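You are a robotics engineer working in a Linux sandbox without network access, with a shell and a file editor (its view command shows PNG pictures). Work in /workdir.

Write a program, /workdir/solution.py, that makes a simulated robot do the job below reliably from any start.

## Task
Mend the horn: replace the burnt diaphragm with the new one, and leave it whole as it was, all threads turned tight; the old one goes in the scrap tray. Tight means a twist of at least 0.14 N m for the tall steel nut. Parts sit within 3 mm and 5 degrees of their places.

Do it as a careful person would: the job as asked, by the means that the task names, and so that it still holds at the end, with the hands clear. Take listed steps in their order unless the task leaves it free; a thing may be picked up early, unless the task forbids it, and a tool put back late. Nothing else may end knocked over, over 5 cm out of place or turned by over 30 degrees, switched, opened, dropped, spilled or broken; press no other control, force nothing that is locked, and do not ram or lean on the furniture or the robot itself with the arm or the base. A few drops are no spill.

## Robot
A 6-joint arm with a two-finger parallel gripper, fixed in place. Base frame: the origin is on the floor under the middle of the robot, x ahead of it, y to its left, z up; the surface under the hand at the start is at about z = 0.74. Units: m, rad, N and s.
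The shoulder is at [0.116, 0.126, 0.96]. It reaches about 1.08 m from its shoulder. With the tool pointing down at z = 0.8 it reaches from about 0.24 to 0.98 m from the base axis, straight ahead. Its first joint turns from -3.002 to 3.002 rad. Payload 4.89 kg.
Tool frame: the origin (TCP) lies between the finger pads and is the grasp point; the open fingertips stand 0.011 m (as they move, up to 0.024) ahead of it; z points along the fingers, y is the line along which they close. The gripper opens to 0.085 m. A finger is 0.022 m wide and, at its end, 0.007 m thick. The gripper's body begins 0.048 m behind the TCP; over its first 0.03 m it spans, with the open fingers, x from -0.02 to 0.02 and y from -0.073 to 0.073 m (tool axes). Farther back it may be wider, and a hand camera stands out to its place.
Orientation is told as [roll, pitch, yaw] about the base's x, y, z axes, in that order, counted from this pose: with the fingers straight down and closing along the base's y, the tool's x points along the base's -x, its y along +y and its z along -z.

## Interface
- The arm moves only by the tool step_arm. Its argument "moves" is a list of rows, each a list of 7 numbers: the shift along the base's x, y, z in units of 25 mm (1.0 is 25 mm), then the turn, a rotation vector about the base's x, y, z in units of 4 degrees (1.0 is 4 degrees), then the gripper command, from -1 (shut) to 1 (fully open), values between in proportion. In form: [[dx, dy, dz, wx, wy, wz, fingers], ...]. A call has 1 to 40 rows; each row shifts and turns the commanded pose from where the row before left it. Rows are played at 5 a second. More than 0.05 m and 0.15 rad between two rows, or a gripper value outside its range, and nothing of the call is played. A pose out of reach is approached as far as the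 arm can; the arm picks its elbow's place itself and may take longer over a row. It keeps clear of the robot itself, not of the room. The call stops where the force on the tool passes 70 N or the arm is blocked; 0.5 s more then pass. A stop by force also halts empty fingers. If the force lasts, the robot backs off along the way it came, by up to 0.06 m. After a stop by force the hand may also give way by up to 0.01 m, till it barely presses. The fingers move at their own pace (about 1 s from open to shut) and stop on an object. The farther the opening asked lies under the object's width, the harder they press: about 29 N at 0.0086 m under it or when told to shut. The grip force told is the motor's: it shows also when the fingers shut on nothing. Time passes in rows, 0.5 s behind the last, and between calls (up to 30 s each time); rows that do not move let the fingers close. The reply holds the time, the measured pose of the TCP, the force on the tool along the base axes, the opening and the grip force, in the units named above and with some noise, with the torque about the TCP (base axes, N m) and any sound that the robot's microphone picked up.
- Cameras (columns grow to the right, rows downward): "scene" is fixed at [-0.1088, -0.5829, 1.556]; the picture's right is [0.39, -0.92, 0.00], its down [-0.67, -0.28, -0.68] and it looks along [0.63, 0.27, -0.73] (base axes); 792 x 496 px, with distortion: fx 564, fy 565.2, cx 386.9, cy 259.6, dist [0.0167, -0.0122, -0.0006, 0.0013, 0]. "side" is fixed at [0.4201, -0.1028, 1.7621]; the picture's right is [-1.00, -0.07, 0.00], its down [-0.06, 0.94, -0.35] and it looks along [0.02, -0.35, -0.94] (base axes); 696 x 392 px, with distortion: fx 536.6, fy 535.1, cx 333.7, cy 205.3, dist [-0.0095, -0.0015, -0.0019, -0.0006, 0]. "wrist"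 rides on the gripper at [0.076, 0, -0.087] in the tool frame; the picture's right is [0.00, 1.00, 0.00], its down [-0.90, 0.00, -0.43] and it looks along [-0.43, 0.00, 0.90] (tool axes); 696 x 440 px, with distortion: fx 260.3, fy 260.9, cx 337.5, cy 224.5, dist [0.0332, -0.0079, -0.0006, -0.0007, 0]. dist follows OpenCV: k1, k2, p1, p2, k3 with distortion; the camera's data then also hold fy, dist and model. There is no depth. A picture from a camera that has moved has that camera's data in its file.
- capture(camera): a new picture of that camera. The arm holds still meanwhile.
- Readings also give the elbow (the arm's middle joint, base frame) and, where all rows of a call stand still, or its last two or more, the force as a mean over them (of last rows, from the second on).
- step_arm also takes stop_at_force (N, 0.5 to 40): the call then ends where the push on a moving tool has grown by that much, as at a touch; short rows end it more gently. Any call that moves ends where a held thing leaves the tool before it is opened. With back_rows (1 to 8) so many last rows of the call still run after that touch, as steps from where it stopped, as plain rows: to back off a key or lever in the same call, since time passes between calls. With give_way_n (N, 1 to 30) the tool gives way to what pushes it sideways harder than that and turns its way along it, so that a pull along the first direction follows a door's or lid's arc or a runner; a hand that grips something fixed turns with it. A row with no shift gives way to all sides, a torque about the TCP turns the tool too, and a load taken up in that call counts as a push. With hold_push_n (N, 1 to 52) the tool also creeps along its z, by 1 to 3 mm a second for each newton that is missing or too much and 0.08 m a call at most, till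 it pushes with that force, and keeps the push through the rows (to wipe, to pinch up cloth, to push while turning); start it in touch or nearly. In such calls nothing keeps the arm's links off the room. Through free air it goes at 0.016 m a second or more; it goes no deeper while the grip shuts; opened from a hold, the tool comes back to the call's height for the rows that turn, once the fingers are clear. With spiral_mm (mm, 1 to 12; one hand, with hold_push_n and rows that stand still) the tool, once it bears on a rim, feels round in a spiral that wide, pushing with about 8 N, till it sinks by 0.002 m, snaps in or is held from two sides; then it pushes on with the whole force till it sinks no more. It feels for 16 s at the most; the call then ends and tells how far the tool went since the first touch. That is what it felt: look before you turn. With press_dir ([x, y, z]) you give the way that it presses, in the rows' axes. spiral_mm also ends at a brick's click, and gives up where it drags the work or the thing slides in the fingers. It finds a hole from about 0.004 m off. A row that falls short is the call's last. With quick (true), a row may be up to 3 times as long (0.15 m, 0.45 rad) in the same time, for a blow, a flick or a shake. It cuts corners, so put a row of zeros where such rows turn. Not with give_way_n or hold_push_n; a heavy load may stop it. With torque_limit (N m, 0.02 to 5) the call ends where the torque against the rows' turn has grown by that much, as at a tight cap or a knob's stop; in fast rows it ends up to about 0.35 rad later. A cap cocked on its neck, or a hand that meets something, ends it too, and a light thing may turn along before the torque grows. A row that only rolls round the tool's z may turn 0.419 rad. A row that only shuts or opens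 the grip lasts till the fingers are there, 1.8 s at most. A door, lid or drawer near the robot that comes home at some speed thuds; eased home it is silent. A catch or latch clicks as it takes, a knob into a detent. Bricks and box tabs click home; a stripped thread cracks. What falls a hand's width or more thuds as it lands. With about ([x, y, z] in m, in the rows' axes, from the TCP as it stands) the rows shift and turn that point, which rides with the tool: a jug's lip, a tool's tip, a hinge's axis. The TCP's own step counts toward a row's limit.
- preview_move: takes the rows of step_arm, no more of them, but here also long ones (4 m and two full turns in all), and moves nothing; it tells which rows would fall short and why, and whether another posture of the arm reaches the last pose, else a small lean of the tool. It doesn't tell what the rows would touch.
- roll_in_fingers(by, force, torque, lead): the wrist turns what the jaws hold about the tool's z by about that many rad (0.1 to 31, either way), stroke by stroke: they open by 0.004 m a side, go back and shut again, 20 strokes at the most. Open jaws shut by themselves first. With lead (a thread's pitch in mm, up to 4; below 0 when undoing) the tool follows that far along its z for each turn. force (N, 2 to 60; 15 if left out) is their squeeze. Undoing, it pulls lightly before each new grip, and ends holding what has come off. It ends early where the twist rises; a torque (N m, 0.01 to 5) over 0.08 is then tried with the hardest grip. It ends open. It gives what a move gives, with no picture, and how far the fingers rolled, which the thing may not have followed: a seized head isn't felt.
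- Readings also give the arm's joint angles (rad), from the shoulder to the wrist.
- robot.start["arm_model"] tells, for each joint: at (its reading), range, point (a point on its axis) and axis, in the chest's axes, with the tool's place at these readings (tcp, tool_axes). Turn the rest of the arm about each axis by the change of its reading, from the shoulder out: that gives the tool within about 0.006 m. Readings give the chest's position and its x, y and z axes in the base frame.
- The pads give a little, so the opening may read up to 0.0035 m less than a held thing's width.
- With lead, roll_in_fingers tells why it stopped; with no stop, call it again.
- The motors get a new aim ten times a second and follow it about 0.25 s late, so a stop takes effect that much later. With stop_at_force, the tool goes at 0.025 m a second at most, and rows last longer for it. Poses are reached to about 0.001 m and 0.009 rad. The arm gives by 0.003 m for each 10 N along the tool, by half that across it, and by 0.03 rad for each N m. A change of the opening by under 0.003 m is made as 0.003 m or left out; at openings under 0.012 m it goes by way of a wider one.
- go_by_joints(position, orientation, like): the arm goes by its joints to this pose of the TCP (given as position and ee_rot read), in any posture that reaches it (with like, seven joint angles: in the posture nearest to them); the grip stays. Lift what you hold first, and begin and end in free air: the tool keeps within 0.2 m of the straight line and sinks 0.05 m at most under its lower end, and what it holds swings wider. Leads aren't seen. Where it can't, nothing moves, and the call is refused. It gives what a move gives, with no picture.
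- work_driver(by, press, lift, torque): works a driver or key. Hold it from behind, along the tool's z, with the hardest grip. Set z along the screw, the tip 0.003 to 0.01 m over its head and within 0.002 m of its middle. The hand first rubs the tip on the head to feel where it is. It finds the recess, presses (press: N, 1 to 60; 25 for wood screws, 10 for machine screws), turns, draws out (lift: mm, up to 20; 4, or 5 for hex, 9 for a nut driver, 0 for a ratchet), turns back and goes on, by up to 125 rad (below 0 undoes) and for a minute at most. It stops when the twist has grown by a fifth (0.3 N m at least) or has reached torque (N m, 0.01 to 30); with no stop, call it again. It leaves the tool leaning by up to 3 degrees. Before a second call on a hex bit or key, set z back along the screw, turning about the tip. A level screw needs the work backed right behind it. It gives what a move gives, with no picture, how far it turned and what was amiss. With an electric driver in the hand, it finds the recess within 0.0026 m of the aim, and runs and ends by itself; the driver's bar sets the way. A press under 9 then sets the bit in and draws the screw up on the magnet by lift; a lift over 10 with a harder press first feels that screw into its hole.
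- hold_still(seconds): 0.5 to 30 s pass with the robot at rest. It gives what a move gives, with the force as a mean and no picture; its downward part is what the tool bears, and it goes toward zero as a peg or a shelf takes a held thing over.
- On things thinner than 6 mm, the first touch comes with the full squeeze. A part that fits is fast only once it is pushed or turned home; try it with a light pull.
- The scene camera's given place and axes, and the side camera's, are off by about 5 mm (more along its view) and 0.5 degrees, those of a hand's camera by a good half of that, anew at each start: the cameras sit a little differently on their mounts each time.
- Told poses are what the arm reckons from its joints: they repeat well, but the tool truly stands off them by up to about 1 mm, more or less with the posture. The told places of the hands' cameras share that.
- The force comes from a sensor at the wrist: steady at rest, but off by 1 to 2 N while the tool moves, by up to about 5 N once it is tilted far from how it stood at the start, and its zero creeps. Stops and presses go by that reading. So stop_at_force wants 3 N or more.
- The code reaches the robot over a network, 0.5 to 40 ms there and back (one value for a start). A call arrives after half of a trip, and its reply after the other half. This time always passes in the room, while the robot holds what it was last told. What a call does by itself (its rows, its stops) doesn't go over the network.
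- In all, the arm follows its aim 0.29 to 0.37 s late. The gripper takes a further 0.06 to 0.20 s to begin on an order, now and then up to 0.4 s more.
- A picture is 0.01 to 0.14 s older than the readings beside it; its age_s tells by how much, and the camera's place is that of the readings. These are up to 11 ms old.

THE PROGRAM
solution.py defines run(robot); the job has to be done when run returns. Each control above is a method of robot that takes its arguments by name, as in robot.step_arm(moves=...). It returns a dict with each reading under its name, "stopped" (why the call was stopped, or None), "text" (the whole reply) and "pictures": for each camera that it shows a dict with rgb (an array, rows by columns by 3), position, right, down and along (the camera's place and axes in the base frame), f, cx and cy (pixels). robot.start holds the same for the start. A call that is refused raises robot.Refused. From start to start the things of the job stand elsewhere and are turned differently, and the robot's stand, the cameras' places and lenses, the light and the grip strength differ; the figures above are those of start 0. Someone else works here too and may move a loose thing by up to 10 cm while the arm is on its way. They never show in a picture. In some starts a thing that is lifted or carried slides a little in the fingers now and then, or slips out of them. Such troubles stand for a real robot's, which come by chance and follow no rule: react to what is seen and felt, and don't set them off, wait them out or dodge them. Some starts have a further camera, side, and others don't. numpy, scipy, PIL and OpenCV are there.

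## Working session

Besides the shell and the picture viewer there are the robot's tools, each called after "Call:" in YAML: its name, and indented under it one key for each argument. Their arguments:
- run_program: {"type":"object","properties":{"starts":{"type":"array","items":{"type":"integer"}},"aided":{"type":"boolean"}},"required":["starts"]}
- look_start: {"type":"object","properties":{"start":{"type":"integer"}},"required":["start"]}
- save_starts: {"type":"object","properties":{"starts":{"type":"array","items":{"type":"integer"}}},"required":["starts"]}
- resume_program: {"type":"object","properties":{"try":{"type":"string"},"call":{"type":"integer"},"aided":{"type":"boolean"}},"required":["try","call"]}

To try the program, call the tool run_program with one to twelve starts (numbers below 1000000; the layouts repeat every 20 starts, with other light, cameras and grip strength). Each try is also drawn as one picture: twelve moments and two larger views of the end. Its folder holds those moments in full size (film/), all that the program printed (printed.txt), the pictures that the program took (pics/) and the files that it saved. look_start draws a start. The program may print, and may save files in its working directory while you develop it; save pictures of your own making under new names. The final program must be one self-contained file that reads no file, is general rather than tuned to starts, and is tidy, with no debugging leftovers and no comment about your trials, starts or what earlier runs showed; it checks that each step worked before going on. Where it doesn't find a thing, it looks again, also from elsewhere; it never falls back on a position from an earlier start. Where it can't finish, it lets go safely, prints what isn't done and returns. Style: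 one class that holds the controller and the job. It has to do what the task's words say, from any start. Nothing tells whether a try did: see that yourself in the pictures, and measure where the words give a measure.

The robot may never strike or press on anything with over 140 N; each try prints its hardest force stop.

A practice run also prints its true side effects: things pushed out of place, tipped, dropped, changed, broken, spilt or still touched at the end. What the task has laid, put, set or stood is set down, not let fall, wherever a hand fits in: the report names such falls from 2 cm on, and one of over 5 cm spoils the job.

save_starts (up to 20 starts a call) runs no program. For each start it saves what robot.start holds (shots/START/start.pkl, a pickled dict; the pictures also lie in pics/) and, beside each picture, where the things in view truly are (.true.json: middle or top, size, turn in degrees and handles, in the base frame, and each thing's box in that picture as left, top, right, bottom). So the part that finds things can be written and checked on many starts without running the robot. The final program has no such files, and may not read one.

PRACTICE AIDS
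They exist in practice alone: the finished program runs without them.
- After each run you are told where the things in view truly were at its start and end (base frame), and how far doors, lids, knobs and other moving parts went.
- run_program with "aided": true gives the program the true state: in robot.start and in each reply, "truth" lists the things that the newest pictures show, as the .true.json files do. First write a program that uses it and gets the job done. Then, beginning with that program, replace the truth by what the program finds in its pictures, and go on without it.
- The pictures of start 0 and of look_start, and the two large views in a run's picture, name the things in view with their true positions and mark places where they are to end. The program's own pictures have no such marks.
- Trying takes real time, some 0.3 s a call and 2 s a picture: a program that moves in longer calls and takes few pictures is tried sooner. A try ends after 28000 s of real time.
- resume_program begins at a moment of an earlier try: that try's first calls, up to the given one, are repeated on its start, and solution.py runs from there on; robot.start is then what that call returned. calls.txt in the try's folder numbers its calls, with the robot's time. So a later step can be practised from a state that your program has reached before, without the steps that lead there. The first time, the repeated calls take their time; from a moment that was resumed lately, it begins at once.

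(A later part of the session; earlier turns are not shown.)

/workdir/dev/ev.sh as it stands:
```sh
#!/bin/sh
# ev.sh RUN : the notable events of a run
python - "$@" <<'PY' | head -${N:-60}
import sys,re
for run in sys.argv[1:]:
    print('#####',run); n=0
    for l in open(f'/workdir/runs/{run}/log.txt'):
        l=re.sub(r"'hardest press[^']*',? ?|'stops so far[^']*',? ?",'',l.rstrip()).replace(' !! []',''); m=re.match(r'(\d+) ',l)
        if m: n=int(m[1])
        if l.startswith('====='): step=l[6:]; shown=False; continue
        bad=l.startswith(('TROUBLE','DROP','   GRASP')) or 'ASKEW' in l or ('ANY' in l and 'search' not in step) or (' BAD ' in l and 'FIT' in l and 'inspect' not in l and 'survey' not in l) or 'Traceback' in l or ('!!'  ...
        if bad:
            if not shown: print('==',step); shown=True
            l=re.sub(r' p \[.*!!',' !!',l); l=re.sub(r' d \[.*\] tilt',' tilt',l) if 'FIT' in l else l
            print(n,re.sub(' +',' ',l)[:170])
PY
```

Call:
run_program:
  starts: [12,2,6,10,14,16]
  aided: true

```text
start 12: the program ran to its end; ended at 1628 s after 900 calls; force stops 0; side effects: none; picture: runs/025_start12/film.png
truly, at the start (base frame, m): new diaphragm middle [0.549, -0.384, 0.773], turned -108.0 degrees; blue rear cover middle [0.667, -0.3, 0.864], turned -135.0 degrees; tall steel nut middle [0.697, -0.33, 0.866], turned -135.0 degrees; tall steel nut middle [0.678, -0.259, 0.866], turned -135.0 degrees; tall steel nut middle [0.627, -0.311, 0.866], turned -135.0 degrees; scrap tray top [0.508, -0.563, 0.744], turned -134.0 degrees
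truly, at the end (base frame, m): new diaphragm middle [0.668, -0.3, 0.851], turned -135.0 degrees; blue rear cover middle [0.667, -0.3, 0.864], turned -136.0 degrees; tall steel nut middle [0.698, -0.33, 0.866], turned -83.0 degrees; tall steel nut middle [0.679, -0.26, 0.866], turned 38.0 degrees; tall steel nut middle [0.627, -0.311, 0.866], turned -52.0 degrees; burnt diaphragm middle [0.508, -0.564, 0.753], turned -152.0 degrees; scrap tray top [0.508, -0.563, 0.744], turned -134.0 degrees; horn body middle [0.668, -0.3, 0.799], turned -135.0 degrees; green spares carton middle [0.549, -0.384, 0.752], turned -133.0 degrees; horn tweeter leaflet middle [0.708, -0.647, 0.873], turned -145.0 degrees; scrap tray middle [0.508, -0.563, 0.751], turned -134.0 degrees
Trying again: nut 1 has left the fingers
Trying again: nut 1 has left the fingers
Trying again: nut 2 has left the fingers
Trying again: the cover has left the fingers
Trying again: the burnt diaphragm has left the fingers
Trying again: the damping ring has left the fingers
The horn is mended.

start 2: the program ran to its end; ended at 1681 s after 907 calls; force stops 0; side effects: none; picture: runs/025_start2/film.png
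truly, at the start (base frame, m): new diaphragm middle [0.604, -0.392, 0.773], turned -86.0 degrees; blue rear cover middle [0.738, -0.229, 0.864], turned -135.0 degrees; tall steel nut middle [0.768, -0.259, 0.866], turned -135.0 degrees; tall steel nut middle [0.749, -0.189, 0.866], turned -135.0 degrees; tall steel nut middle [0.698, -0.24, 0.866], turned -135.0 degrees; scrap tray top [0.411, -0.389, 0.744], turned -141.0 degrees; rubber pad middle [0.322, -0.577, 0.762], turned -135.0 degrees; black thumb nut middle [0.361, -0.514, 0.75], turned -135.0 degrees; black thumb nut middle [0.395, -0.547, 0.75], turned -135.0 degrees; scrap tray middle [0.411, -0.389, 0.751], turned -141.0 degrees; ring transformer middle [0.257, -0.646, 0.755], turned -135.0 degrees; disc rest middle [0.353, -0.607, 0.75], turned -135.0 degrees; clamp disc middle [0.383, -0.638, 0.762], turned -135.0 degrees; blue relay middle [0.434, -0.578, 0.753], turned -143.0 degrees; wing nut middle [0.314, -0.703, 0.748], turned -105.0 degrees
truly, at the end (base frame, m): new diaphragm middle [0.74, -0.229, 0.851], turned -135.0 degrees; blue rear cover middle [0.74, -0.229, 0.864], turned -135.0 degrees; tall steel nut middle [0.769, -0.259, 0.866], turned -86.0 degrees; tall steel nut middle [0.75, -0.188, 0.866], turned -90.0 degrees; tall steel nut middle [0.699, -0.24, 0.866], turned -88.0 degrees; burnt diaphragm middle [0.412, -0.389, 0.753], turned -153.0 degrees; scrap tray top [0.411, -0.389, 0.744], turned -141.0 degrees; horn body middle [0.739, -0.229, 0.799], turned -135.0 degrees; green spares carton middle [0.605, -0.392, 0.752], turned -111.0 degrees; horn tweeter leaflet middle [0.884, -0.494, 0.873], turned -137.0 degrees; scrap tray middle [0.411, -0.389, 0.751], turned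 -141.0 degrees
Trying again: nut 2 has left the fingers
Trying again: nut 2 has left the fingers
Trying again: nut 2 has left the fingers
Trying again: the damping ring has left the fingers
Trying again: the damping ring has left the fingers
The horn is mended.

start 6: the program ran to its end; ended at 1442 s after 801 calls; force stops 0; side effects: none; picture: runs/025_start6/film.png
truly, at the start (base frame, m): new diaphragm middle [0.552, 0.054, 0.773], turned -41.0 degrees; blue rear cover middle [0.584, 0.21, 0.864], turned -90.0 degrees; tall steel nut middle [0.626, 0.21, 0.866], turned -90.0 degrees; tall steel nut middle [0.563, 0.247, 0.866], turned -90.0 degrees; tall steel nut middle [0.563, 0.174, 0.866], turned -90.0 degrees; scrap tray top [0.529, -0.112, 0.744], turned -74.0 degrees; black thumb nut middle [0.519, -0.258, 0.75], turned -90.0 degrees; scrap tray middle [0.529, -0.112, 0.751], turned -74.0 degrees; rubber pad middle [0.536, -0.33, 0.762], turned -90.0 degrees; black thumb nut middle [0.566, -0.258, 0.75], turned -90.0 degrees; blue relay middle [0.616, -0.252, 0.753], turned -98.0 degrees; disc rest middle [0.579, -0.33, 0.75], turned -90.0 degrees; clamp disc middle [0.622, -0.33, 0.762], turned -90.0 degrees; ring transformer middle [0.539, -0.425, 0.755], turned -90.0 degrees; green spares carton middle [0.552, 0.053, 0.752], turned -66.0 degrees; wing nut middle [0.619, -0.425, 0.748], turned -60.0 degrees
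truly, at the end (base frame, m): new diaphragm middle [0.584, 0.21, 0.851], turned -90.0 degrees; blue rear cover middle [0.584, 0.21, 0.864], turned -90.0 degrees; tall steel nut middle [0.626, 0.21, 0.866], turned 17.0 degrees; tall steel nut middle [0.563, 0.246, 0.866], turned -178.0 degrees; tall steel nut middle [0.563, 0.174, 0.866], turned 3.0 degrees; burnt diaphragm middle [0.53, -0.112, 0.753], turned -120.0 degrees; scrap tray top [0.529, -0.112, 0.744], turned -74.0 degrees; horn body middle [0.584, 0.21, 0.799], turned -90.0 degrees; green spares carton middle [0.552, 0.053, 0.752], turned -66.0 degrees; horn tweeter leaflet middle [0.827, 0.061, 0.873], turned -86.0 degrees; scrap tray middle [0.529, -0.112, 0.751], turned -74.0 degrees
Trying again: nut 2 has left the fingers
Trying again: the cover has left the fingers
Trying again: nut 3 has left the fingers
The horn is mended.

start 10: the program ran to its end; ended at 1706 s after 931 calls; force stops 0; side effects: none; picture: runs/025_start10/film.png
truly, at the start (base frame, m): new diaphragm middle [0.526, -0.443, 0.773], turned -99.0 degrees; blue rear cover middle [0.667, -0.3, 0.864], turned -135.0 degrees; tall steel nut middle [0.697, -0.33, 0.866], turned -135.0 degrees; tall steel nut middle [0.678, -0.259, 0.866], turned -135.0 degrees; tall steel nut middle [0.627, -0.311, 0.866], turned -135.0 degrees; scrap tray top [0.402, -0.513, 0.744], turned -135.0 degrees; scrap tray middle [0.402, -0.513, 0.751], turned -135.0 degrees; black thumb nut middle [0.291, -0.585, 0.75], turned -135.0 degrees; black thumb nut middle [0.324, -0.618, 0.75], turned -135.0 degrees; green spares carton middle [0.526, -0.443, 0.752], turned -124.0 degrees; rubber pad middle [0.252, -0.648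, 0.762], turned -135.0 degrees; blue relay middle [0.363, -0.649, 0.753], turned -143.0 degrees; disc rest middle [0.282, -0.678, 0.75], turned -135.0 degrees; clamp disc middle [0.313, -0.709, 0.762], turned -135.0 degrees; ring transformer middle [0.187, -0.717, 0.755], turned -135.0 degrees
truly, at the end (base frame, m): new diaphragm middle [0.667, -0.299, 0.851], turned -135.0 degrees; blue rear cover middle [0.667, -0.299, 0.864], turned -135.0 degrees; tall steel nut middle [0.697, -0.329, 0.866], turned -92.0 degrees; tall steel nut middle [0.679, -0.259, 0.866], turned 145.0 degrees; tall steel nut middle [0.627, -0.31, 0.866], turned -96.0 degrees; burnt diaphragm middle [0.403, -0.514, 0.753], turned -159.0 degrees; scrap tray top [0.402, -0.513, 0.744], turned -135.0 degrees; horn body middle [0.668, -0.3, 0.799], turned -135.0 degrees; green spares carton middle [0.526, -0.443, 0.752], turned -124.0 degrees; horn tweeter leaflet middle [0.851, -0.563, 0.873], turned -142.0 degrees; scrap tray middle [0.402, -0.513, 0.751], turned -135.0 degrees
Trying again: nut 2 has left the fingers
Trying again: the damping ring has left the fingers
Trying again: the burnt diaphragm has left the fingers
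Trying again: the damping ring has left the fingers
Trying again: the cover has left the fingers
The horn is mended.

start 14: the program ran to its end; ended at 1465 s after 799 calls; force stops 0; side effects: horn burnt was dropped, not set down; picture: runs/025_start14/film.png
truly, at the start (base frame, m): new diaphragm middle [0.529, -0.379, 0.773], turned -87.0 degrees; blue rear cover middle [0.667, -0.3, 0.864], turned -135.0 degrees; tall steel nut middle [0.697, -0.33, 0.866], turned -135.0 degrees; tall steel nut middle [0.678, -0.259, 0.866], turned -135.0 degrees; tall steel nut middle [0.627, -0.311, 0.866], turned -135.0 degrees; scrap tray top [0.434, -0.522, 0.744], turned -116.0 degrees
truly, at the end (base frame, m): new diaphragm middle [0.668, -0.301, 0.851], turned -134.0 degrees; blue rear cover middle [0.669, -0.3, 0.864], turned -135.0 degrees; tall steel nut middle [0.698, -0.33, 0.866], turned -22.0 degrees; tall steel nut middle [0.679, -0.26, 0.866], turned 111.0 degrees; tall steel nut middle [0.628, -0.311, 0.866], turned -54.0 degrees; burnt diaphragm middle [0.438, -0.525, 0.753], turned -158.0 degrees; scrap tray top [0.437, -0.524, 0.744], turned -117.0 degrees; horn body middle [0.668, -0.3, 0.799], turned -135.0 degrees; green spares carton middle [0.529, -0.379, 0.752], turned -112.0 degrees; horn tweeter leaflet middle [0.725, -0.632, 0.873], turned -138.0 degrees; scrap tray middle [0.437, -0.524, 0.751], turned -117.0 degrees
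Trying again: nut 2 has left the fingers
Trying again: the burnt diaphragm has left the fingers
Trying again: the new diaphragm has left the fingers
Trying again: the cover has left the fingers
The horn is mended.

start 16: the program ran to its end; ended at 2230 s after 1280 calls; force stops 0; side effects: horn burnt was dropped, not set down; picture: runs/025_start16/film.png
truly, at the start (base frame, m): new diaphragm middle [0.45, -0.399, 0.773], turned -116.0 degrees; blue rear cover middle [0.597, -0.3, 0.864], turned -135.0 degrees; tall steel nut middle [0.626, -0.33, 0.866], turned -135.0 degrees; tall steel nut middle [0.608, -0.259, 0.866], turned -135.0 degrees; tall steel nut middle [0.556, -0.311, 0.866], turned -135.0 degrees; scrap tray top [0.327, -0.465, 0.744], turned -130.0 degrees; black thumb nut middle [0.22, -0.585, 0.75], turned -135.0 degrees; rubber pad middle [0.181, -0.648, 0.762], turned -135.0 degrees; black thumb nut middle [0.253, -0.618, 0.75], turned -135.0 degrees; disc rest middle [0.211, -0.678, 0.75], turned -135.0 degrees; ring transformer middle [0.116, -0.717, 0.755], turned -135.0 degrees; clamp disc middle [0.242, -0.709, 0.762], turned -135.0 degrees; blue relay middle [0.293, -0.649, 0.753], turned -143.0 degrees; scrap tray middle [0.327, -0.465, 0.751], turned -130.0 degrees; wing nut middle [0.173, -0.774, 0.748], turned -105.0 degrees
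truly, at the end (base frame, m): new diaphragm middle [0.597, -0.3, 0.851], turned -135.0 degrees; orange damping ring middle [0.597, -0.3, 0.858], turned -135.0 degrees; blue rear cover middle [0.708, -0.156, 0.763], turned 40.0 degrees; tall steel nut middle [0.448, -0.216, 0.756], turned 167.0 degrees; tall steel nut middle [0.487, -0.169, 0.756], turned 165.0 degrees; tall steel nut middle [0.416, -0.261, 0.756], turned 173.0 degrees; burnt diaphragm middle [0.305, -0.471, 0.753], turned -31.0 degrees; scrap tray top [0.327, -0.465, 0.744], turned -131.0 degrees; horn body middle [0.597, -0.3, 0.799], turned -135.0 degrees; green spares carton middle [0.45, -0.399, 0.752], turned -141.0 degrees; scrap tray middle [0.327, -0.465, 0.751], turned -131.0 degrees; horn tweeter leaflet middle [0.655, -0.677, 0.873], turned -133.0 degrees
Trying again: nut 3 has left the fingers
Trying again: nut 3 has left the fingers
Trying again: the burnt diaphragm has left the fingers
Trying again: the cover has left the fingers
Trying again: the fingers did not close on the cover
Trying again: the cover has left the fingers
Trying again: the fingers did not close on the cover
Trying again: the fingers did not close on the cover
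Trying again: the fingers did not close on the cover
Trying again: the fingers did not close on the cover
Trying again: the cover is nowhere to be seen
Trying again: the fingers did not close on the cover
Trying again: the fingers did not close on the cover
Trying again: the fingers did not close on the cover
Trying again: the fingers did not close on the cover
Trying again: the fingers did not close on the cover
Trying again: the fingers did not close on the cover
Trying again: the fingers did not close on the cover
Stopped: the fingers did not close on the cover. Not done: putting on the cover, screwing on nut 1, screwing on nut 2, screwing on nut 3, checking nut 1, checking nut 2, checking nut 3
```

```bash
cd /workdir; cp dev/sol.py dev/sol_v5.py; for r in 12 2 6 10 14 16; do N=4000 sh dev/ev.sh 025_start$r | grep -B1 -A2 "drag" | grep -v "high" | cut -c1-130; done | head -24; N=4000 sh dev/ev.sh 025_start16 | awk '/scrap/{p=1} p' | grep -v "ANY high" | head -24 | cut -c1-165; N=4000 sh dev/ev.sh 025_start14 | grep -A6 scrap | cut -c1-165
```

```text
128  ANY close merit 0.58 nut 1 at [ 462. -190. 754.] tilt 179 true None
128 DROP (drag) nut 1
158  ANY close merit 0.59 nut 1 at [ 459. -189. 754.] tilt 179 true ([0.459, -0.188, 0.756], 180)
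--
196  ANY close merit 0.58 nut 1 at [ 565. -176. 750.] tilt 89 true ([0.565, -0.179, 0.749], 90)
196 DROP (drag) nut 1
227  ANY close merit 0.59 nut 1 at [ 603. -176. 750.] tilt 91 true ([0.604, -0.179, 0.749], 90)
228  ANY close merit 0.60 nut 2 at [638. -75. 749.] tilt 91 true ([0.635, -0.077, 0.749], 90)
228 DROP (drag) nut 2
259  ANY close merit 0.61 nut 2 at [677. -75. 749.] tilt 91 true ([0.674, -0.077, 0.749], 90)
--
296  ANY close merit 0.64 nut 2 at [688. 20. 749.] tilt 90 true ([0.686, 0.024, 0.749], 90)
296 DROP (drag) nut 2
327  ANY close merit 0.64 nut 2 at [726. 19. 749.] tilt 89 true ([0.725, 0.023, 0.749], 90)
187  ANY close merit 0.55 nut 2 at [ 653. -116. 754.] tilt 180 true None
187 DROP (drag) nut 2
218  ANY close merit 0.55 nut 2 at [ 687. -116. 754.] tilt 179 true None
916  GRASP the cover at [ 0.16 0.04 -3.36] tilt 0 cost 4.5 lean 0.00 roll -2.0 overlap 0.0000
916 DROP (drag) the cover
945  ANY close merit 0.38 the cover at [ 707. -157. 752.] tilt 9 true ([0.708, -0.156, 0.764], 140)
--
1218  GRASP the cover at [-0.2 0.01 -3.38] tilt 0 cost 4.5 lean 0.00 roll -2.0 overlap 0.0000
1218 DROP (drag) the cover
1247  ANY close merit 0.36 the cover at [ 707. -157. 750.] tilt 5 true ([0.708, -0.156, 0.763], 139)
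== scrap []
371 DROP the burnt diaphragm move<travel<set_down<scrap<logged from [ -74.93 -308.54 87.2 ]
372 372 668.8 play<move<travel<set_down 1 !! ['heard: thud']
373 TROUBLE RuntimeError('the burnt diaphragm has left the fingers')
396  ANY close merit 0.85 the burnt diaphragm at [ 306. -471. 760.] tilt 0 true ([0.305, -0.471, 0.753], 180)
== put_on ['the cover']
460 DROP the cover move<take_up<pick<pick_square<put_on<logged from [-170.23 130.79 -85.1 ]
462 TROUBLE RuntimeError('the cover has left the fingers')
485  ANY close merit -0.34 the cover at [568. -87. 746.] tilt 3 true ([0.652, -0.1, 0.759], 0)
497  ANY close merit 0.60 the cover at [ 597. -300. 850.] tilt 0 true ([0.652, -0.1, 0.759], 0)
507 TROUBLE RuntimeError('the fingers did not close on the cover')
530  ANY close merit 0.82 the cover at [ 653. -100. 748.] tilt 0 true ([0.652, -0.1, 0.759], 0)
543 DROP the cover move<travel<bring_to_seat<put_on<logged from [-20.49 77.96 61. ]
545 TROUBLE RuntimeError('the cover has left the fingers')
598  ANY close merit 0.36 the cover at [ 707. -157. 751.] tilt 7 true ([0.708, -0.156, 0.764], 140)
610  ANY close merit 0.60 the cover at [ 597. -300. 850.] tilt 0 true ([0.708, -0.156, 0.764], 140)
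620 TROUBLE RuntimeError('the fingers did not close on the cover')
653  ANY close merit 0.59 the cover at [ 597. -300. 850.] tilt 1 true ([0.708, -0.156, 0.764], 140)
662 TROUBLE RuntimeError('the fingers did not close on the cover')
685  ANY close merit 0.36 the cover at [ 707. -156. 756.] tilt 11 true ([0.708, -0.156, 0.764], 140)
708  ANY close merit 0.58 the cover at [ 597. -300. 850.] tilt 1 true ([0.708, -0.156, 0.764], 140)
718 TROUBLE RuntimeError('the fingers did not close on the cover')
751  ANY close merit 0.59 the cover at [ 597. -300. 850.] tilt 1 true ([0.708, -0.156, 0.764], 140)
751  GRASP the cover at [-0.18 -0.33 -3.56] tilt 0 cost 3.8 lean 0.00 roll 0.1 overlap 0.0000
== scrap []
330 DROP the burnt diaphragm move<travel<set_down<scrap<logged from [ -8.14 -322.85 87.6 ]
331 331 606.9 play<move<travel<set_down 1 !! ['heard: thud']
332 TROUBLE RuntimeError('the burnt diaphragm has left the fingers')
344  ANY high: 3
355  ANY close merit 0.77 the burnt diaphragm at [ 474. -509. 762.] tilt 23 true ([0.474, -0.51, 0.76], 23)
358  GRASP the burnt diaphragm at [ 12.92 -284.36 -90.27] tilt 23 cost 65.1 lean 0.40 roll 1.1 overlap 0.1614
== put_on ['the new diaphragm']
```

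View /workdir/runs/025_start16/film.png

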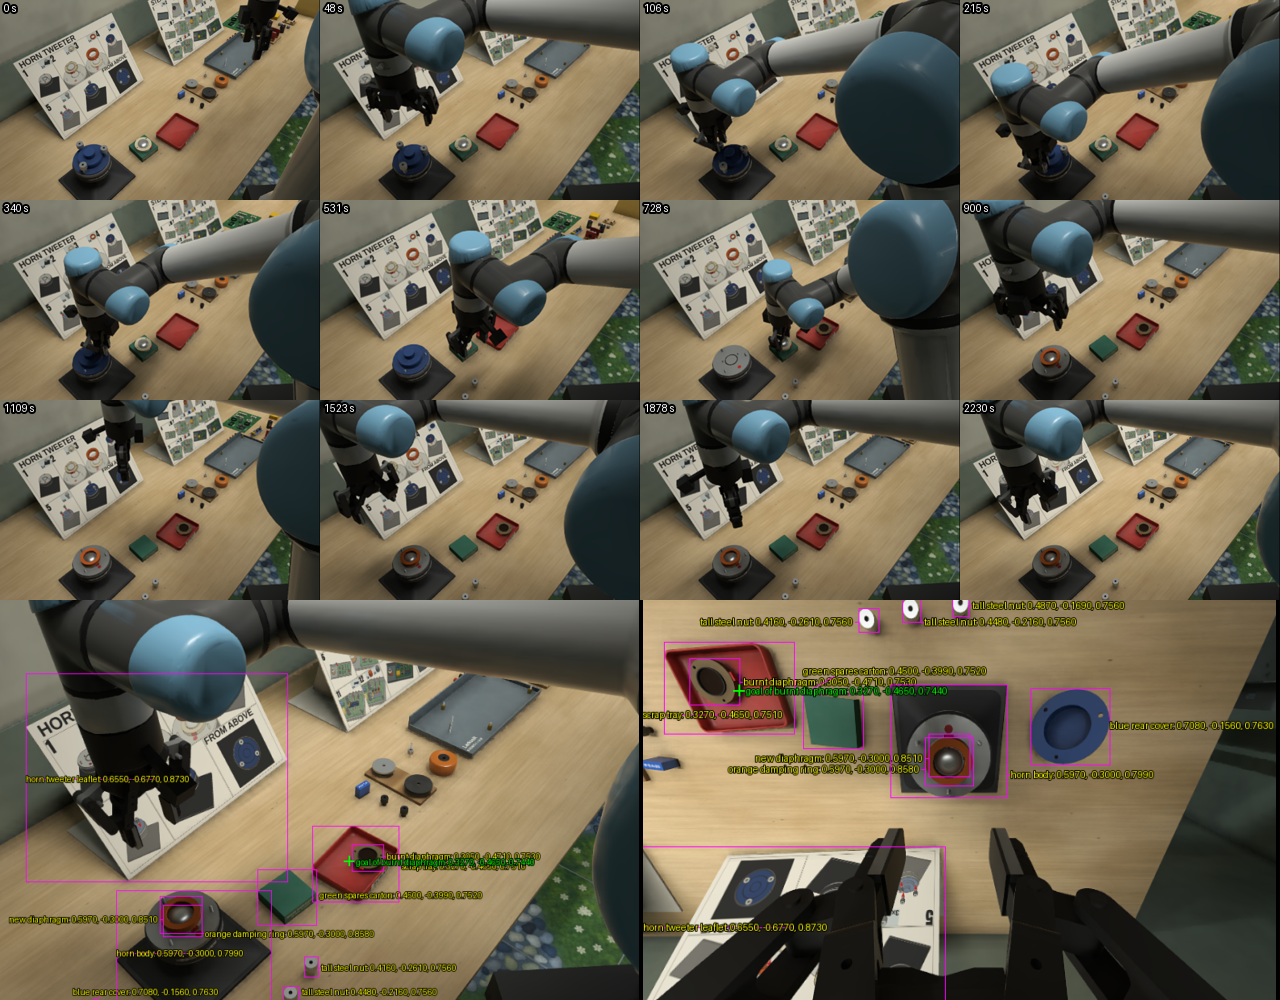

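```bash
cd /workdir; wc -l dev/sol.py; sed -n 1,480p dev/sol.py
```

```text
1361 dev/sol.py
"""Mends the horn: swaps its burnt diaphragm for the new one and closes it again.

Poses are 4 x 4 matrices in the base frame. The hand's frame has its origin at the
TCP, z pointing back along the fingers, y along their closing and the camera on its
-x side. A part's frame has its origin under its middle and z up. The horn's frame
lies on its top plate, with the red mark on the -x side. Units: m, rad, N.
"""
from functools import partial
from types import SimpleNamespace as Record

import cv2
import numpy as np
from numpy.linalg import inv, norm
from scipy.ndimage import binary_dilation, gaussian_filter1d
from scipy.spatial.transform import Rotation


def frame(x=0.0, y=0.0, z=0.0, yaw=0.0, lean=(0.0, 0.0)):
    pose = np.eye(4)
    pose[:3, :3] = Rotation.from_euler('xyz', [*lean, yaw]).as_matrix()
    pose[:3, 3] = x, y, z
    return pose


def nudged(pose, change, axes):
    """The pose shifted and turned about its origin by six numbers along the axes."""
    result = pose.copy()
    result[:3, :3] = Rotation.from_rotvec(axes @ change[3:]).as_matrix() @ pose[:3, :3]
    result[:3, 3] += axes @ change[:3]
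    return result


def apply(pose, points):
    return points @ pose[:3, :3].T + pose[:3, 3]


def wrap(angle):
    return (angle + np.pi) % (2 * np.pi) - np.pi


def heading(pose):
    return np.arctan2(pose[1, 0], pose[0, 0])


def tilt(pose):
    return np.arccos(np.clip(pose[2, 2], -1, 1))


def apart(a, b):
    """The level distance between two poses."""
    return norm(a[:2, 3] - b[:2, 3])


def angle_between(a, b):
    return Rotation.from_matrix(a[:3, :3].T @ b[:3, :3]).magnitude()


def fingertip(width):
    """How far the fingertips stand ahead of the TCP at that opening."""
    return np.interp(width, [0.02, 0.03, 0.056, 0.085], [0.024, 0.0234, 0.0196, 0.011])


def circle(radius, z, x=0.0, y=0.0, dark=0):
    """Edge points: place, tangent, and 1 where the inside is darker (-1: brighter)."""
    count = int(np.clip(radius * 2000, 12, 80))
    c, s = np.cos(np.arange(count) * 2 * np.pi / count), np.sin(np.arange(count) * 2 * np.pi / count)
    one = np.ones(count)
    return np.c_[x + radius * c, y + radius * s, z * one, -s, c, 0 * one, dark * one]


def line(start, end, count, dark=0):
    way = np.subtract(end, start)
    return np.c_[np.linspace(start, end, count), np.tile([*way / norm(way), dark], (count, 1))]


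def square(half, z):
    corners = [(half, -half, z), (half, half, z), (-half, half, z), (-half, -half, z)]
    return np.vstack([line(corners[k - 1], corners[k], 26, 1)[1:-1] for k in range(4)])


BENCH = 0.74
PLATE = 0.105                       # the horn's top plate over the bench
TRAY = np.array([0.11, 0.138])      # the sides of the tray's patch of red
TRAY_FLOOR = 0.004
CRUISE = 0.215                      # the TCP's height over the bench at which a held part clears the horn
HIGH = 0.31                         # and the one at which it clears everything
STUDS = [(0.042 * np.cos(a), 0.042 * np.sin(a)) for a in np.radians([0, 120, 240])]
PINS = [(0.024 * np.cos(a), 0.024 * np.sin(a)) for a in np.radians([60, 270])]
PITCH = 0.0008
THREAD = 0.005                      # how far a nut runs down its stud
TIGHT = 0.22                        # N m, with a good margin over the 0.14 asked for
WRIST = np.array([0, 0, 0.242])     # the middle of the wrist in the hand's frame
CELL, CELLS = 0.005, 181            # the floor plan's grid
ROLL = 2.85                         # how far the last joint is used to either side

# A kind of thing. edges: see circle. solids: upright cylinders (x, y, radius, foot, top).
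# paint: places of a known colour. core: the radius of its patch of colour, and middle: that
# patch's height over its origin. turns: its symmetry (0: round). rests: the pitches at which
# it can lie, with the middle's height then. grasp: the TCP's height over its origin. opening,
# squeeze, widths: the fingers before and in the grip, and what they then may read. catch: the
# height over its seat at which it rests on the pins or studs when it misses them. play: how
# far over its seat it may seem to be when it is home.
NUT = Record(
    edges=np.vstack([circle(0.0094, 0.033), circle(0.0094, 0.019), circle(0.006, 0),
                     circle(0.0025, 0.033, dark=1), circle(0.0028, 0, dark=1)]),
    solids=[(0, 0, 0.006, 0, 0.02), (0, 0, 0.0094, 0.019, 0.033)],
    paint={'grey': np.vstack([circle(0.006, 0.033), line((0, 0, 0.004), (0, 0, 0.03), 12)])},
    radius=0.01, core=0.011, middle=0.02, turns=0,
    rests=[(0, 0.02), (np.pi / 2, 0.00925), (-np.pi / 2, 0.00925), (np.pi, 0.013)],
    grasp=0.045, opening=0.026, squeeze=0, widths=(0.009, 0.022), catch=0.003, play=0.002)
COVER = Record(
    edges=np.vstack([circle(0.0515, 0.0045), circle(0.015, 0.038), circle(0.033, 0.022)]
                    + [circle(0.003, 0.005, x, y) for x, y in STUDS]),
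    solids=[(0, 0, 0.0515, 0, 0.0045), (0, 0, 0.033, 0, 0.022), (0, 0, 0.015, 0, 0.038)],
    paint={'blue': circle(0.025, 0.022)[::3]}, radius=0.052, core=0.05, middle=0.008, turns=3,
    rests=[(0, 0.008)],
    grasp=0.0485, opening=0.046, squeeze=0, widths=(0.027, 0.033), catch=0.013, play=0.001)
RING = Record(
    edges=np.vstack([circle(0.028, 0.01), circle(0.028, 0), circle(0.019, 0.01), circle(0.019, 0)]),
    solids=[(0, 0, 0.028, 0, 0.01)],
    paint={'orange': circle(0.0235, 0.005)[::2]}, radius=0.028, core=0.038, middle=0.005, turns=0,
    rests=[(0, 0.005)],
    grasp=0.023, opening=0.068, squeeze=0.046, widths=(0.044, 0.059), catch=0.007, play=0.005)
DIAPHRAGM = Record(
    edges=np.vstack([circle(0.028, 0.008), circle(0.028, 0), circle(0.018, 0.008), circle(0.018, 0)]
                    + [circle(0.0017, z, x, y, dark=1) for x, y in PINS for z in (0, 0.008)]
                    + [line((-0.03, y, 0.002), (-0.03, y, 0.007), 4) for y in (-0.0055, 0.0055)]),
    solids=[(0, 0, 0.028, 0, 0.008), (0, 0, 0.014, 0, 0.011), (0, 0, 0.008, 0, 0.014)],
    paint={}, mark=line((-0.029, -0.004, 0.007), (-0.029, 0.004, 0.007), 5),
    radius=0.03, core=0.018, middle=0.008, turns=1, rests=[(0, 0.011), (np.pi, 0.007)],
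    grasp=0.0218, opening=0.068, squeeze=0.052, widths=(0.053, 0.059), catch=0.0065, play=0.0025)
HORN = Record(
    edges=np.vstack([square(0.0849, -0.0981), circle(0.052, 0), circle(0.0163, 0, dark=-1),
                     circle(0.018, 0, dark=1), circle(0.0045, 0, x=-0.036)]),
    solids=[(0, 0, 0.052, -0.035, 0)], paint={}, mark=circle(0.003, 0, x=-0.036))
# The height of the horn's square flare over the bench, by the distance from its axis.
FLARE = ([0.02, 0.04, 0.05, 0.06, 0.07, 0.085, 0.088], [0.07, 0.033, 0.023, 0.017, 0.011, 0.006, 0])

# How far a fit may go from its guess: along x, y, z, then about them.
LEVEL = np.array([0.005, 0.005, 0, 0, 0, 0.1])
FREE = np.array([0.005, 0.005, 0.005, 0.1, 0.1, 0.1])
LOOSE = np.array([0.005, 0.005, 0.01, 0.3, 0.3, 0.3])
STEADY = np.array([0.003, 0.0005, 0, 0, 0, 0.05])
SLID = np.array([0.003, 0.0005, 0.003, 0, 0.1, 0.05])
MOUNT = np.array([0.003, 0.003, 0.005, 0.006, 0.006, 0.006])


class HornMender:
    """The arm, its cameras and the job. A step that fails raises RuntimeError and is tried again."""

    def __init__(self, robot):
        self.robot = robot
        self.read(robot.start)
        self.aim = self.hand.copy()
        self.opening = 0.085
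        model = robot.start['arm_model']
        self.axis = np.array(model['point'][0][:2])
        self.sidestep = (np.array(model['tcp'][:2]) - self.axis) @ model['axis'][1][:2]
        self.wood = None            # the bench's colour
        self.mount = np.eye(4)      # correction to the hand camera's told pose
        self.bench = BENCH
        self.horn = None
        self.floor_plan = None
        self.tray = None
        self.held = None
        self.in_hand = None         # the held part's pose in the hand's frame
        self.askew = False          # whether it is held otherwise than it needs to be for fitting
        self.rounds = 0             # how often things have been searched for
        self.foiled = []            # poses of the hand at which a grasp has failed
        self.nuts = [self.part(f'nut {n + 1}', NUT, 'steel', frame(x, y, 0.005))
                     for n, (x, y) in enumerate(STUDS)]
        self.cover = self.part('the cover', COVER, 'blue', frame())
        self.ring = self.part('the damping ring', RING, 'orange', frame(z=0.008))
        self.burnt = self.part('the burnt diaphragm', DIAPHRAGM, 'dark', frame())
        self.spare = self.part('the new diaphragm', DIAPHRAGM, 'steel', frame(), fitted=False)
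        self.parts = [*self.nuts, self.cover, self.ring, self.burnt, self.spare]

    @staticmethod
    def part(name, kind, colour, seat, fitted=True):
        return Record(name=name, kind=kind, colour=colour, seat=seat, fitted=fitted, pose=None, lost=not fitted)

    # ---------------------------------------------------------------- the arm

    def read(self, reply):
        self.hand = frame(*reply['position'], reply['ee_rot'][2], reply['ee_rot'][:2])
        self.joints = reply['joint angles']
        self.force = np.array(reply['force'])
        self.twist = reply['wrist_torque'][2]
        self.width = reply['grip_width']
        self.grip = reply['grip_force']

    def play(self, poses, **options):
        """Goes through the poses, a row each. Returns why the arm stopped, or None."""
        fingers = float(np.clip(self.opening / 0.0425 - 1, -1, 1))
        for first in range(0, len(poses), 40):
            rows, last = [], self.aim
            for pose in poses[first:first + 40]:
                # The arm rounds each row, so each takes up what the one before left over.
                shift = (pose[:3, 3] - last[:3, 3]).round(4)
                turn = Rotation.from_matrix(pose[:3, :3] @ last[:3, :3].T).as_rotvec().round(3)
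                rows.append([*(shift / 0.025).tolist(), *(np.degrees(turn) / 4).tolist(), fingers])
                last = nudged(last, np.r_[shift, turn], np.eye(3))
            reply = self.robot.step_arm(moves=rows, **options)
            self.read(reply)
            self.aim = self.hand.copy() if reply['stopped'] else last
            if self.held:
                self.held.pose = self.hand @ self.in_hand
                if not self.gripping(self.held):
                    self.lose()
            if reply['stopped']:
                return reply['stopped']
        return None

    def gripping(self, part):
        least, most = part.kind.widths
        return least < self.width < most and self.grip > 0.6

    def lose(self):
        part, self.held = self.held, None
        part.lost = True
        raise RuntimeError(f'{part.name} has left the fingers')

    def easy_yaw(self, pose):
        """The hand's yaw at that place with the last joint in the middle of its range."""
        x, y = apply(pose, WRIST)[:2] - self.axis
        return np.arctan2(y, x) - np.arcsin(np.clip(self.sidestep / np.hypot(x, y), -1, 1))

    def roll(self, pose):
        """The last joint's angle at that pose of the hand."""
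        x, y, _ = frame(yaw=self.easy_yaw(pose))[:3, 1] @ pose[:3, :3]
        return np.arctan2(-x, y)

    def path(self, goal, stride):
        """Poses on the straight way to the goal, turning the way that the last joint allows."""
        shift = goal[:3, 3] - self.aim[:3, 3]
        yaw = self.easy_yaw(goal) - self.roll(goal) - self.easy_yaw(self.aim) + self.roll(self.aim)
        lean = Rotation.from_matrix((frame(yaw=-yaw) @ goal)[:3, :3] @ self.aim[:3, :3].T).as_rotvec()
        count = int(max(norm(shift) / stride, (abs(yaw) + norm(lean)) / 0.14)) + 1
        poses = []
        for share in np.arange(1, count + 1) / count:
            pose = nudged(self.aim, share * np.r_[shift, lean], np.eye(3))
            poses.append(nudged(pose, np.r_[np.zeros(5), share * yaw], np.eye(3)))
        return poses

    def move(self, goal, stride=0.035):
        """A move through free air, ending at rest."""
        poses = self.path(goal, stride)
        stopped = self.play(poses + poses[-1:] * 2)
        if stopped:
            raise RuntimeError(stopped)

    def rise(self, height, stride=0.01):
        self.move(frame(z=height) @ self.aim, stride)

    def travel(self, goal):
        """Moves to the goal, over the horn's top if it is not close by, and feels its way down."""
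        height = max(self.aim[2, 3], goal[2, 3])
        if apart(goal, self.aim) > 0.02 or angle_between(goal, self.aim) > 0.3:
            height = max(self.bench + CRUISE, goal[2, 3])
        if self.aim[2, 3] < height - 0.002:
            self.rise(height - self.aim[2, 3], 0.025)
        self.move(frame(z=height - goal[2, 3]) @ goal)
        if height > goal[2, 3] and self.lower(height - goal[2, 3], 6, 0.01):
            self.rise(height - self.aim[2, 3])
            raise RuntimeError('the hand met something on its way down')
        if norm((self.hand - goal)[:3, 3]) > 0.0012 or abs(self.hand - goal).max() > 0.015:
            self.aim = self.hand.copy()
            self.move(goal)

    def settle(self, goal, hang):
        """Corrects the aim till the point that hangs so far under the TCP is truly in place."""
        tip = np.array([0, 0, -hang])
        self.move(goal)
        for _ in range(3):
            x, y, _ = apply(goal, tip) - apply(self.hand, tip)
            if np.hypot(x, y) < 0.00035:
                return
            self.move(frame(0.6 * x, 0.6 * y) @ self.aim)

    def feel(self, goal, force=3.0, stride=0.0015):
        """Goes toward the goal till it meets something. Tells whether it did."""
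        aim = self.aim
        stopped = self.play(self.path(goal, stride), stop_at_force=force) or ''
        if 'force' not in stopped and 'blocked' not in stopped:
            return False
        way = (goal - aim)[:3, 3]
        self.aim = frame(*way * ((self.hand - aim)[:3, 3] @ way) / (way @ way)) @ aim
        return True

    def lower(self, depth, force=3.0, stride=0.0015):
        return self.feel(frame(z=-depth) @ self.aim, force, stride)

    def fingers(self, opening):
        self.opening = opening
        self.play([self.aim])

    def spin(self, angle, rate=0.41, climb=0.0, **options):
        """Rolls the hand about its own axis (above 0 undoes a nut). Returns the stop and the angle made."""
        count = int(np.ceil(abs(angle) / rate))
        before = self.joints[-1]
        stopped = self.play([self.aim @ frame(z=share * climb, yaw=share * angle)
                             for share in np.arange(1, count + 1) / count], **options)
        return stopped, before - self.joints[-1]

    # ---------------------------------------------------------------- pictures

    def look(self, camera='wrist'):
        return self.view(self.robot.capture(camera=camera)['pictures'][camera], camera)

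    def view(self, picture, camera):
        told = frame(*picture['position'])
        told[:3, :3] = Rotation.from_matrix(
            np.array([picture['right'], picture['down'], picture['along']]).T).as_matrix()
        rgb = picture['rgb'].astype(np.float32)
        logs = np.log(cv2.GaussianBlur(rgb, (0, 0), 0.8) + 6)
        red, blue = logs[..., 0] - logs[..., 1], logs[..., 2] - logs[..., 1]
        light = logs[..., 1] - np.median(logs[..., 1])
        colours = {
            'blue': (blue > 0.17) & (blue - red > 0.3),
            'orange': (red > 0.38) & (blue < -0.45),
            'red': np.clip((red - 0.2) / 0.25, 0, 1) * (blue > -0.42),
            'grey': (abs(red) < 0.18) & (abs(blue) < 0.24),
            'steel': np.exp(-((blue - red) / 0.22) ** 2 - ((blue + red) / 0.4) ** 2) * np.clip(light / 1.5 + 1, 0, 1),
            'dark': np.clip(-light - 0.3, 0, 1),
        }
        return Record(rgb=rgb, logs=logs, slopes=None, red=red, blue=blue, colours=colours, told=told,
                      on_hand=camera == 'wrist', hand=self.hand, width=self.width,
                      focus=np.array([picture['f'], picture.get('fy', picture['f'])]),
                      middle=np.array([picture['cx'], picture['cy']]),
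                      dist=picture.get('dist', [0] * 5))

    @staticmethod
    def tinted(view):
        """The view with stronger colours and weaker shading, so that steel shows by its outline and not its gleam."""
        if not hasattr(view, 'tinted'):
            light = view.logs.mean(-1, keepdims=True)
            logs = 3 * (view.logs - light) + 0.5 * (light - light.mean())
            view.tinted = Record(**{**vars(view), 'rgb': 120 * np.exp(logs), 'logs': logs, 'slopes': None})
        return view.tinted

    def camera(self, view):
        return view.told @ self.mount if view.on_hand else view.told

    def project(self, view, points):
        local = apply(inv(self.camera(view)), points)
        x, y = np.moveaxis(local[..., :2] / np.maximum(local[..., 2:], 1e-3), -1, 0)
        k1, k2, p1, p2, k3 = view.dist
        r2 = np.minimum(x * x + y * y, 3)
        radial = 1 + r2 * (k1 + r2 * (k2 + r2 * k3))
        bent = np.stack([x * radial + 2 * p1 * x * y + p2 * (r2 + 2 * x * x),
                         y * radial + p1 * (r2 + 2 * y * y) + 2 * p2 * x * y], -1)
        return bent * view.focus + view.middle

    @staticmethod
    def sample(image, pixels):
        """The image's values at the pixels; 0 outside it."""
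        flat = np.clip(pixels, -9, 9999).astype(np.float32).reshape(-1, pixels.shape[-2], 2)
        values = cv2.remap(image.astype(np.float32, copy=False), flat, None, cv2.INTER_LINEAR)
        return values.reshape(pixels.shape[:-1] + image.shape[2:])

    @staticmethod
    def grid(middle, reach, pitch):
        """Points on a level square around a point."""
        steps = np.arange(-round(reach / pitch), round(reach / pitch) + 1) * pitch
        x, y = np.meshgrid(steps, steps, indexing='ij')
        return np.stack([x, y, 0 * x], -1) + middle

    @staticmethod
    def behind(points, eye, solids, margin):
        """Which points the solids hide from the eye."""
        hidden = np.zeros(len(points), bool)
        ray = eye - points + 1e-12
        for x, y, radius, foot, top in solids:
            ends = (np.array([[foot - margin], [top + margin]]) - points[:, 2]) / ray[:, 2]
            near, far = np.maximum(ends.min(0), 0), np.minimum(ends.max(0), 1)
            out = points[:, :2] - (x, y)
            along = np.clip(-(out * ray[:, :2]).sum(1) / (ray[:, :2] ** 2).sum(1), near, far)
            hidden |= (far > near) & (norm(out + along[:, None] * ray[:, :2], axis=1) < radius + margin)
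        return hidden

    def behind_hand(self, view, points):
        """Which points the gripper hides from its camera."""
        local = apply(inv(view.hand), points)
        ray = apply(inv(view.hand), self.camera(view)[:3, 3]) - local + 1e-12
        tip, gap = -fingertip(view.width), view.width / 2
        boxes = [(0.022, -0.075, 0.075, 0.038, 0.1)]
        for x, near, far, foot, top in [(0.012, gap, gap + 0.008, tip - 0.001, 0.02),
                                        (0.016, gap + 0.003, gap + 0.022, tip + 0.015, 0.05),
                                        (0.022, gap - 0.002, 0.077, tip + 0.034, 0.06)]:
            boxes += [(x, near, far, foot, top), (x, -far, -near, foot, top)]
        hidden = np.zeros(len(points), bool)
        for x, left, right, foot, top in boxes:
            a, b = ((-x, left, foot) - local) / ray, ((x, right, top) - local) / ray
            hidden |= np.maximum(np.minimum(a, b).max(1), 0) < np.minimum(np.maximum(a, b).min(1), 1)
        return hidden

    def in_sight(self, view, points, others=()):
        """Which points are in the picture and hidden by neither the hand nor the other things."""
        pixels = self.project(view, points)
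        seen = (pixels > 4).all(1) & (pixels < np.array(view.rgb.shape[1::-1]) - 5).all(1)
        if view.on_hand:
            seen &= ~self.behind_hand(view, points)
        eye = self.camera(view)[:3, 3]
        for kind, pose in others:
            seen &= ~self.behind(apply(inv(pose), points), apply(inv(pose), eye), kind.solids, 0.0015)
        return seen

    def edges_in_sight(self, view, kind, pose, others=()):
        eye = apply(inv(pose), self.camera(view)[:3, 3])
        edges, off_axis = [kind.edges], np.hypot(*eye[:2]) + 1e-9
        for _, _, radius, foot, top in kind.solids * (kind is NUT):
            for angle in np.arctan2(eye[1], eye[0]) + np.arccos(min(radius / off_axis, 1)) * np.array([-1, 1]):
                x, y = radius * np.cos(angle), radius * np.sin(angle)
                edges.append(line((x, y, foot), (x, y, top), int(700 * (top - foot) * off_axis / norm(eye)) + 2)[1:-1])
        edges = np.vstack(edges)
        edges = edges[~self.behind(edges[:, :3], eye, kind.solids, -0.00015)]
        return edges[self.in_sight(view, apply(pose, edges[:, :3]), others)]

    def outline(self, view, points, tangents):
        """The pixels of edge points and the edges' normals there."""
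        pixels = self.project(view, points)
        along = self.project(view, points + 1e-4 * tangents) - pixels
        along /= norm(along, axis=-1, keepdims=True) + 1e-9
        return pixels, along[..., ::-1] * (-1, 1)

    def edge_score(self, view, pixels, normals, dark):
        """0 to 1 for each point: how clearly the picture has an edge there that runs that way."""
        if view.slopes is None:
            view.slopes = [cv2.Sobel(view.logs, -1, 1 - k, k) / 8 for k in (0, 1)]
        dx, dy = (self.sample(slope, pixels) for slope in view.slopes)
        across = dx * normals[..., :1] + dy * normals[..., 1:]
        along = dx * normals[..., 1:] - dy * normals[..., :1]
        strength = np.maximum(norm(across, axis=-1) - 1.5 * norm(along, axis=-1), 0)
        strength *= dark * across.sum(-1) >= 0
        return strength / (strength + 0.03)

    def rate(self, view, kind, poses, most):
        """How well each of the like poses agrees with the picture, going by so many edge points at most."""
        def place(points):
            return np.einsum('kij,nj->kni', poses[:, :3, :3], points[:, :3])
        edges = self.edges_in_sight(view, kind, poses[len(poses) // 2])
        if len(edges) < 10:
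            return 1e-9 * (np.arange(len(poses)) == len(poses) // 2)
        edges, origins = edges[::len(edges) // most + 1], poses[:, None, :3, 3]
        pixels, normals = self.outline(view, place(edges) + origins, place(edges[:, 3:6]))
        colour = np.ones(len(poses))
        for name, points in ({**kind.paint, 'red': kind.mark} if hasattr(kind, 'mark') else kind.paint).items():
            colour *= self.sample(view.colours[name], self.project(view, place(points) + origins)).mean(1)
        return self.edge_score(view, pixels, normals, edges[:, 6]).mean(1) * (0.5 + colour)

    def best_of(self, view, kind, poses, most=999):
        scores = self.rate(view, kind, np.array(poses), most)
        return Record(pose=poses[scores.argmax()], score=scores.max())

    def nearest_edges(self, view, pixels, normals, dark, reach):
        """The picture's edges within reach along the normals, and their strengths."""
        steps = np.arange(-reach - 2, reach + 2.1, 0.5)
        lines = pixels[:, None] + steps[:, None] * normals[:, None]
        aside = (normals[:, ::-1] * (0.8, -0.8))[:, None]
        profile = np.mean([self.sample(view.rgb, lines + k * aside) for k in (-1, 0, 1)], 0)
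        slope = 2 * gaussian_filter1d(profile, 1.3, axis=1, order=1)
        size = norm(slope, axis=2) * (dark[:, None] * slope.sum(2) >= 0)
        left, middle, right = size[:, :-2], size[:, 1:-1], size[:, 2:]
        peaks = middle * ((middle >= left) & (middle > right) & (abs(steps[1:-1]) <= reach))
        best = (np.arange(len(pixels)), (peaks * np.exp(-0.5 * (steps[1:-1] / reach) ** 2)).argmax(1))
        bend = np.minimum(left[best] - 2 * middle[best] + right[best], -1e-6)
        offset = steps[1:-1][best[1]] + np.clip(0.25 * (left[best] - right[best]) / bend, -0.5, 0.5)
        return pixels + offset[:, None] * normals, peaks[best]

    def fit(self, views, kind, guess, spread, others=(), reaches=(4, 2.5, 1.5, 1.5), axes=np.eye(3),
            calibrate=False):
        """Draws the kind's edges onto the pictures' edges; with calibrate, by the camera's mount too.

        Returns the pose, how well its edges and colours agree, and the share of them in sight.
        """
        spread = np.r_[spread, MOUNT * calibrate]
        free = np.flatnonzero(spread)
        change, mount = np.zeros(12), self.mount

        def placed(change):
```

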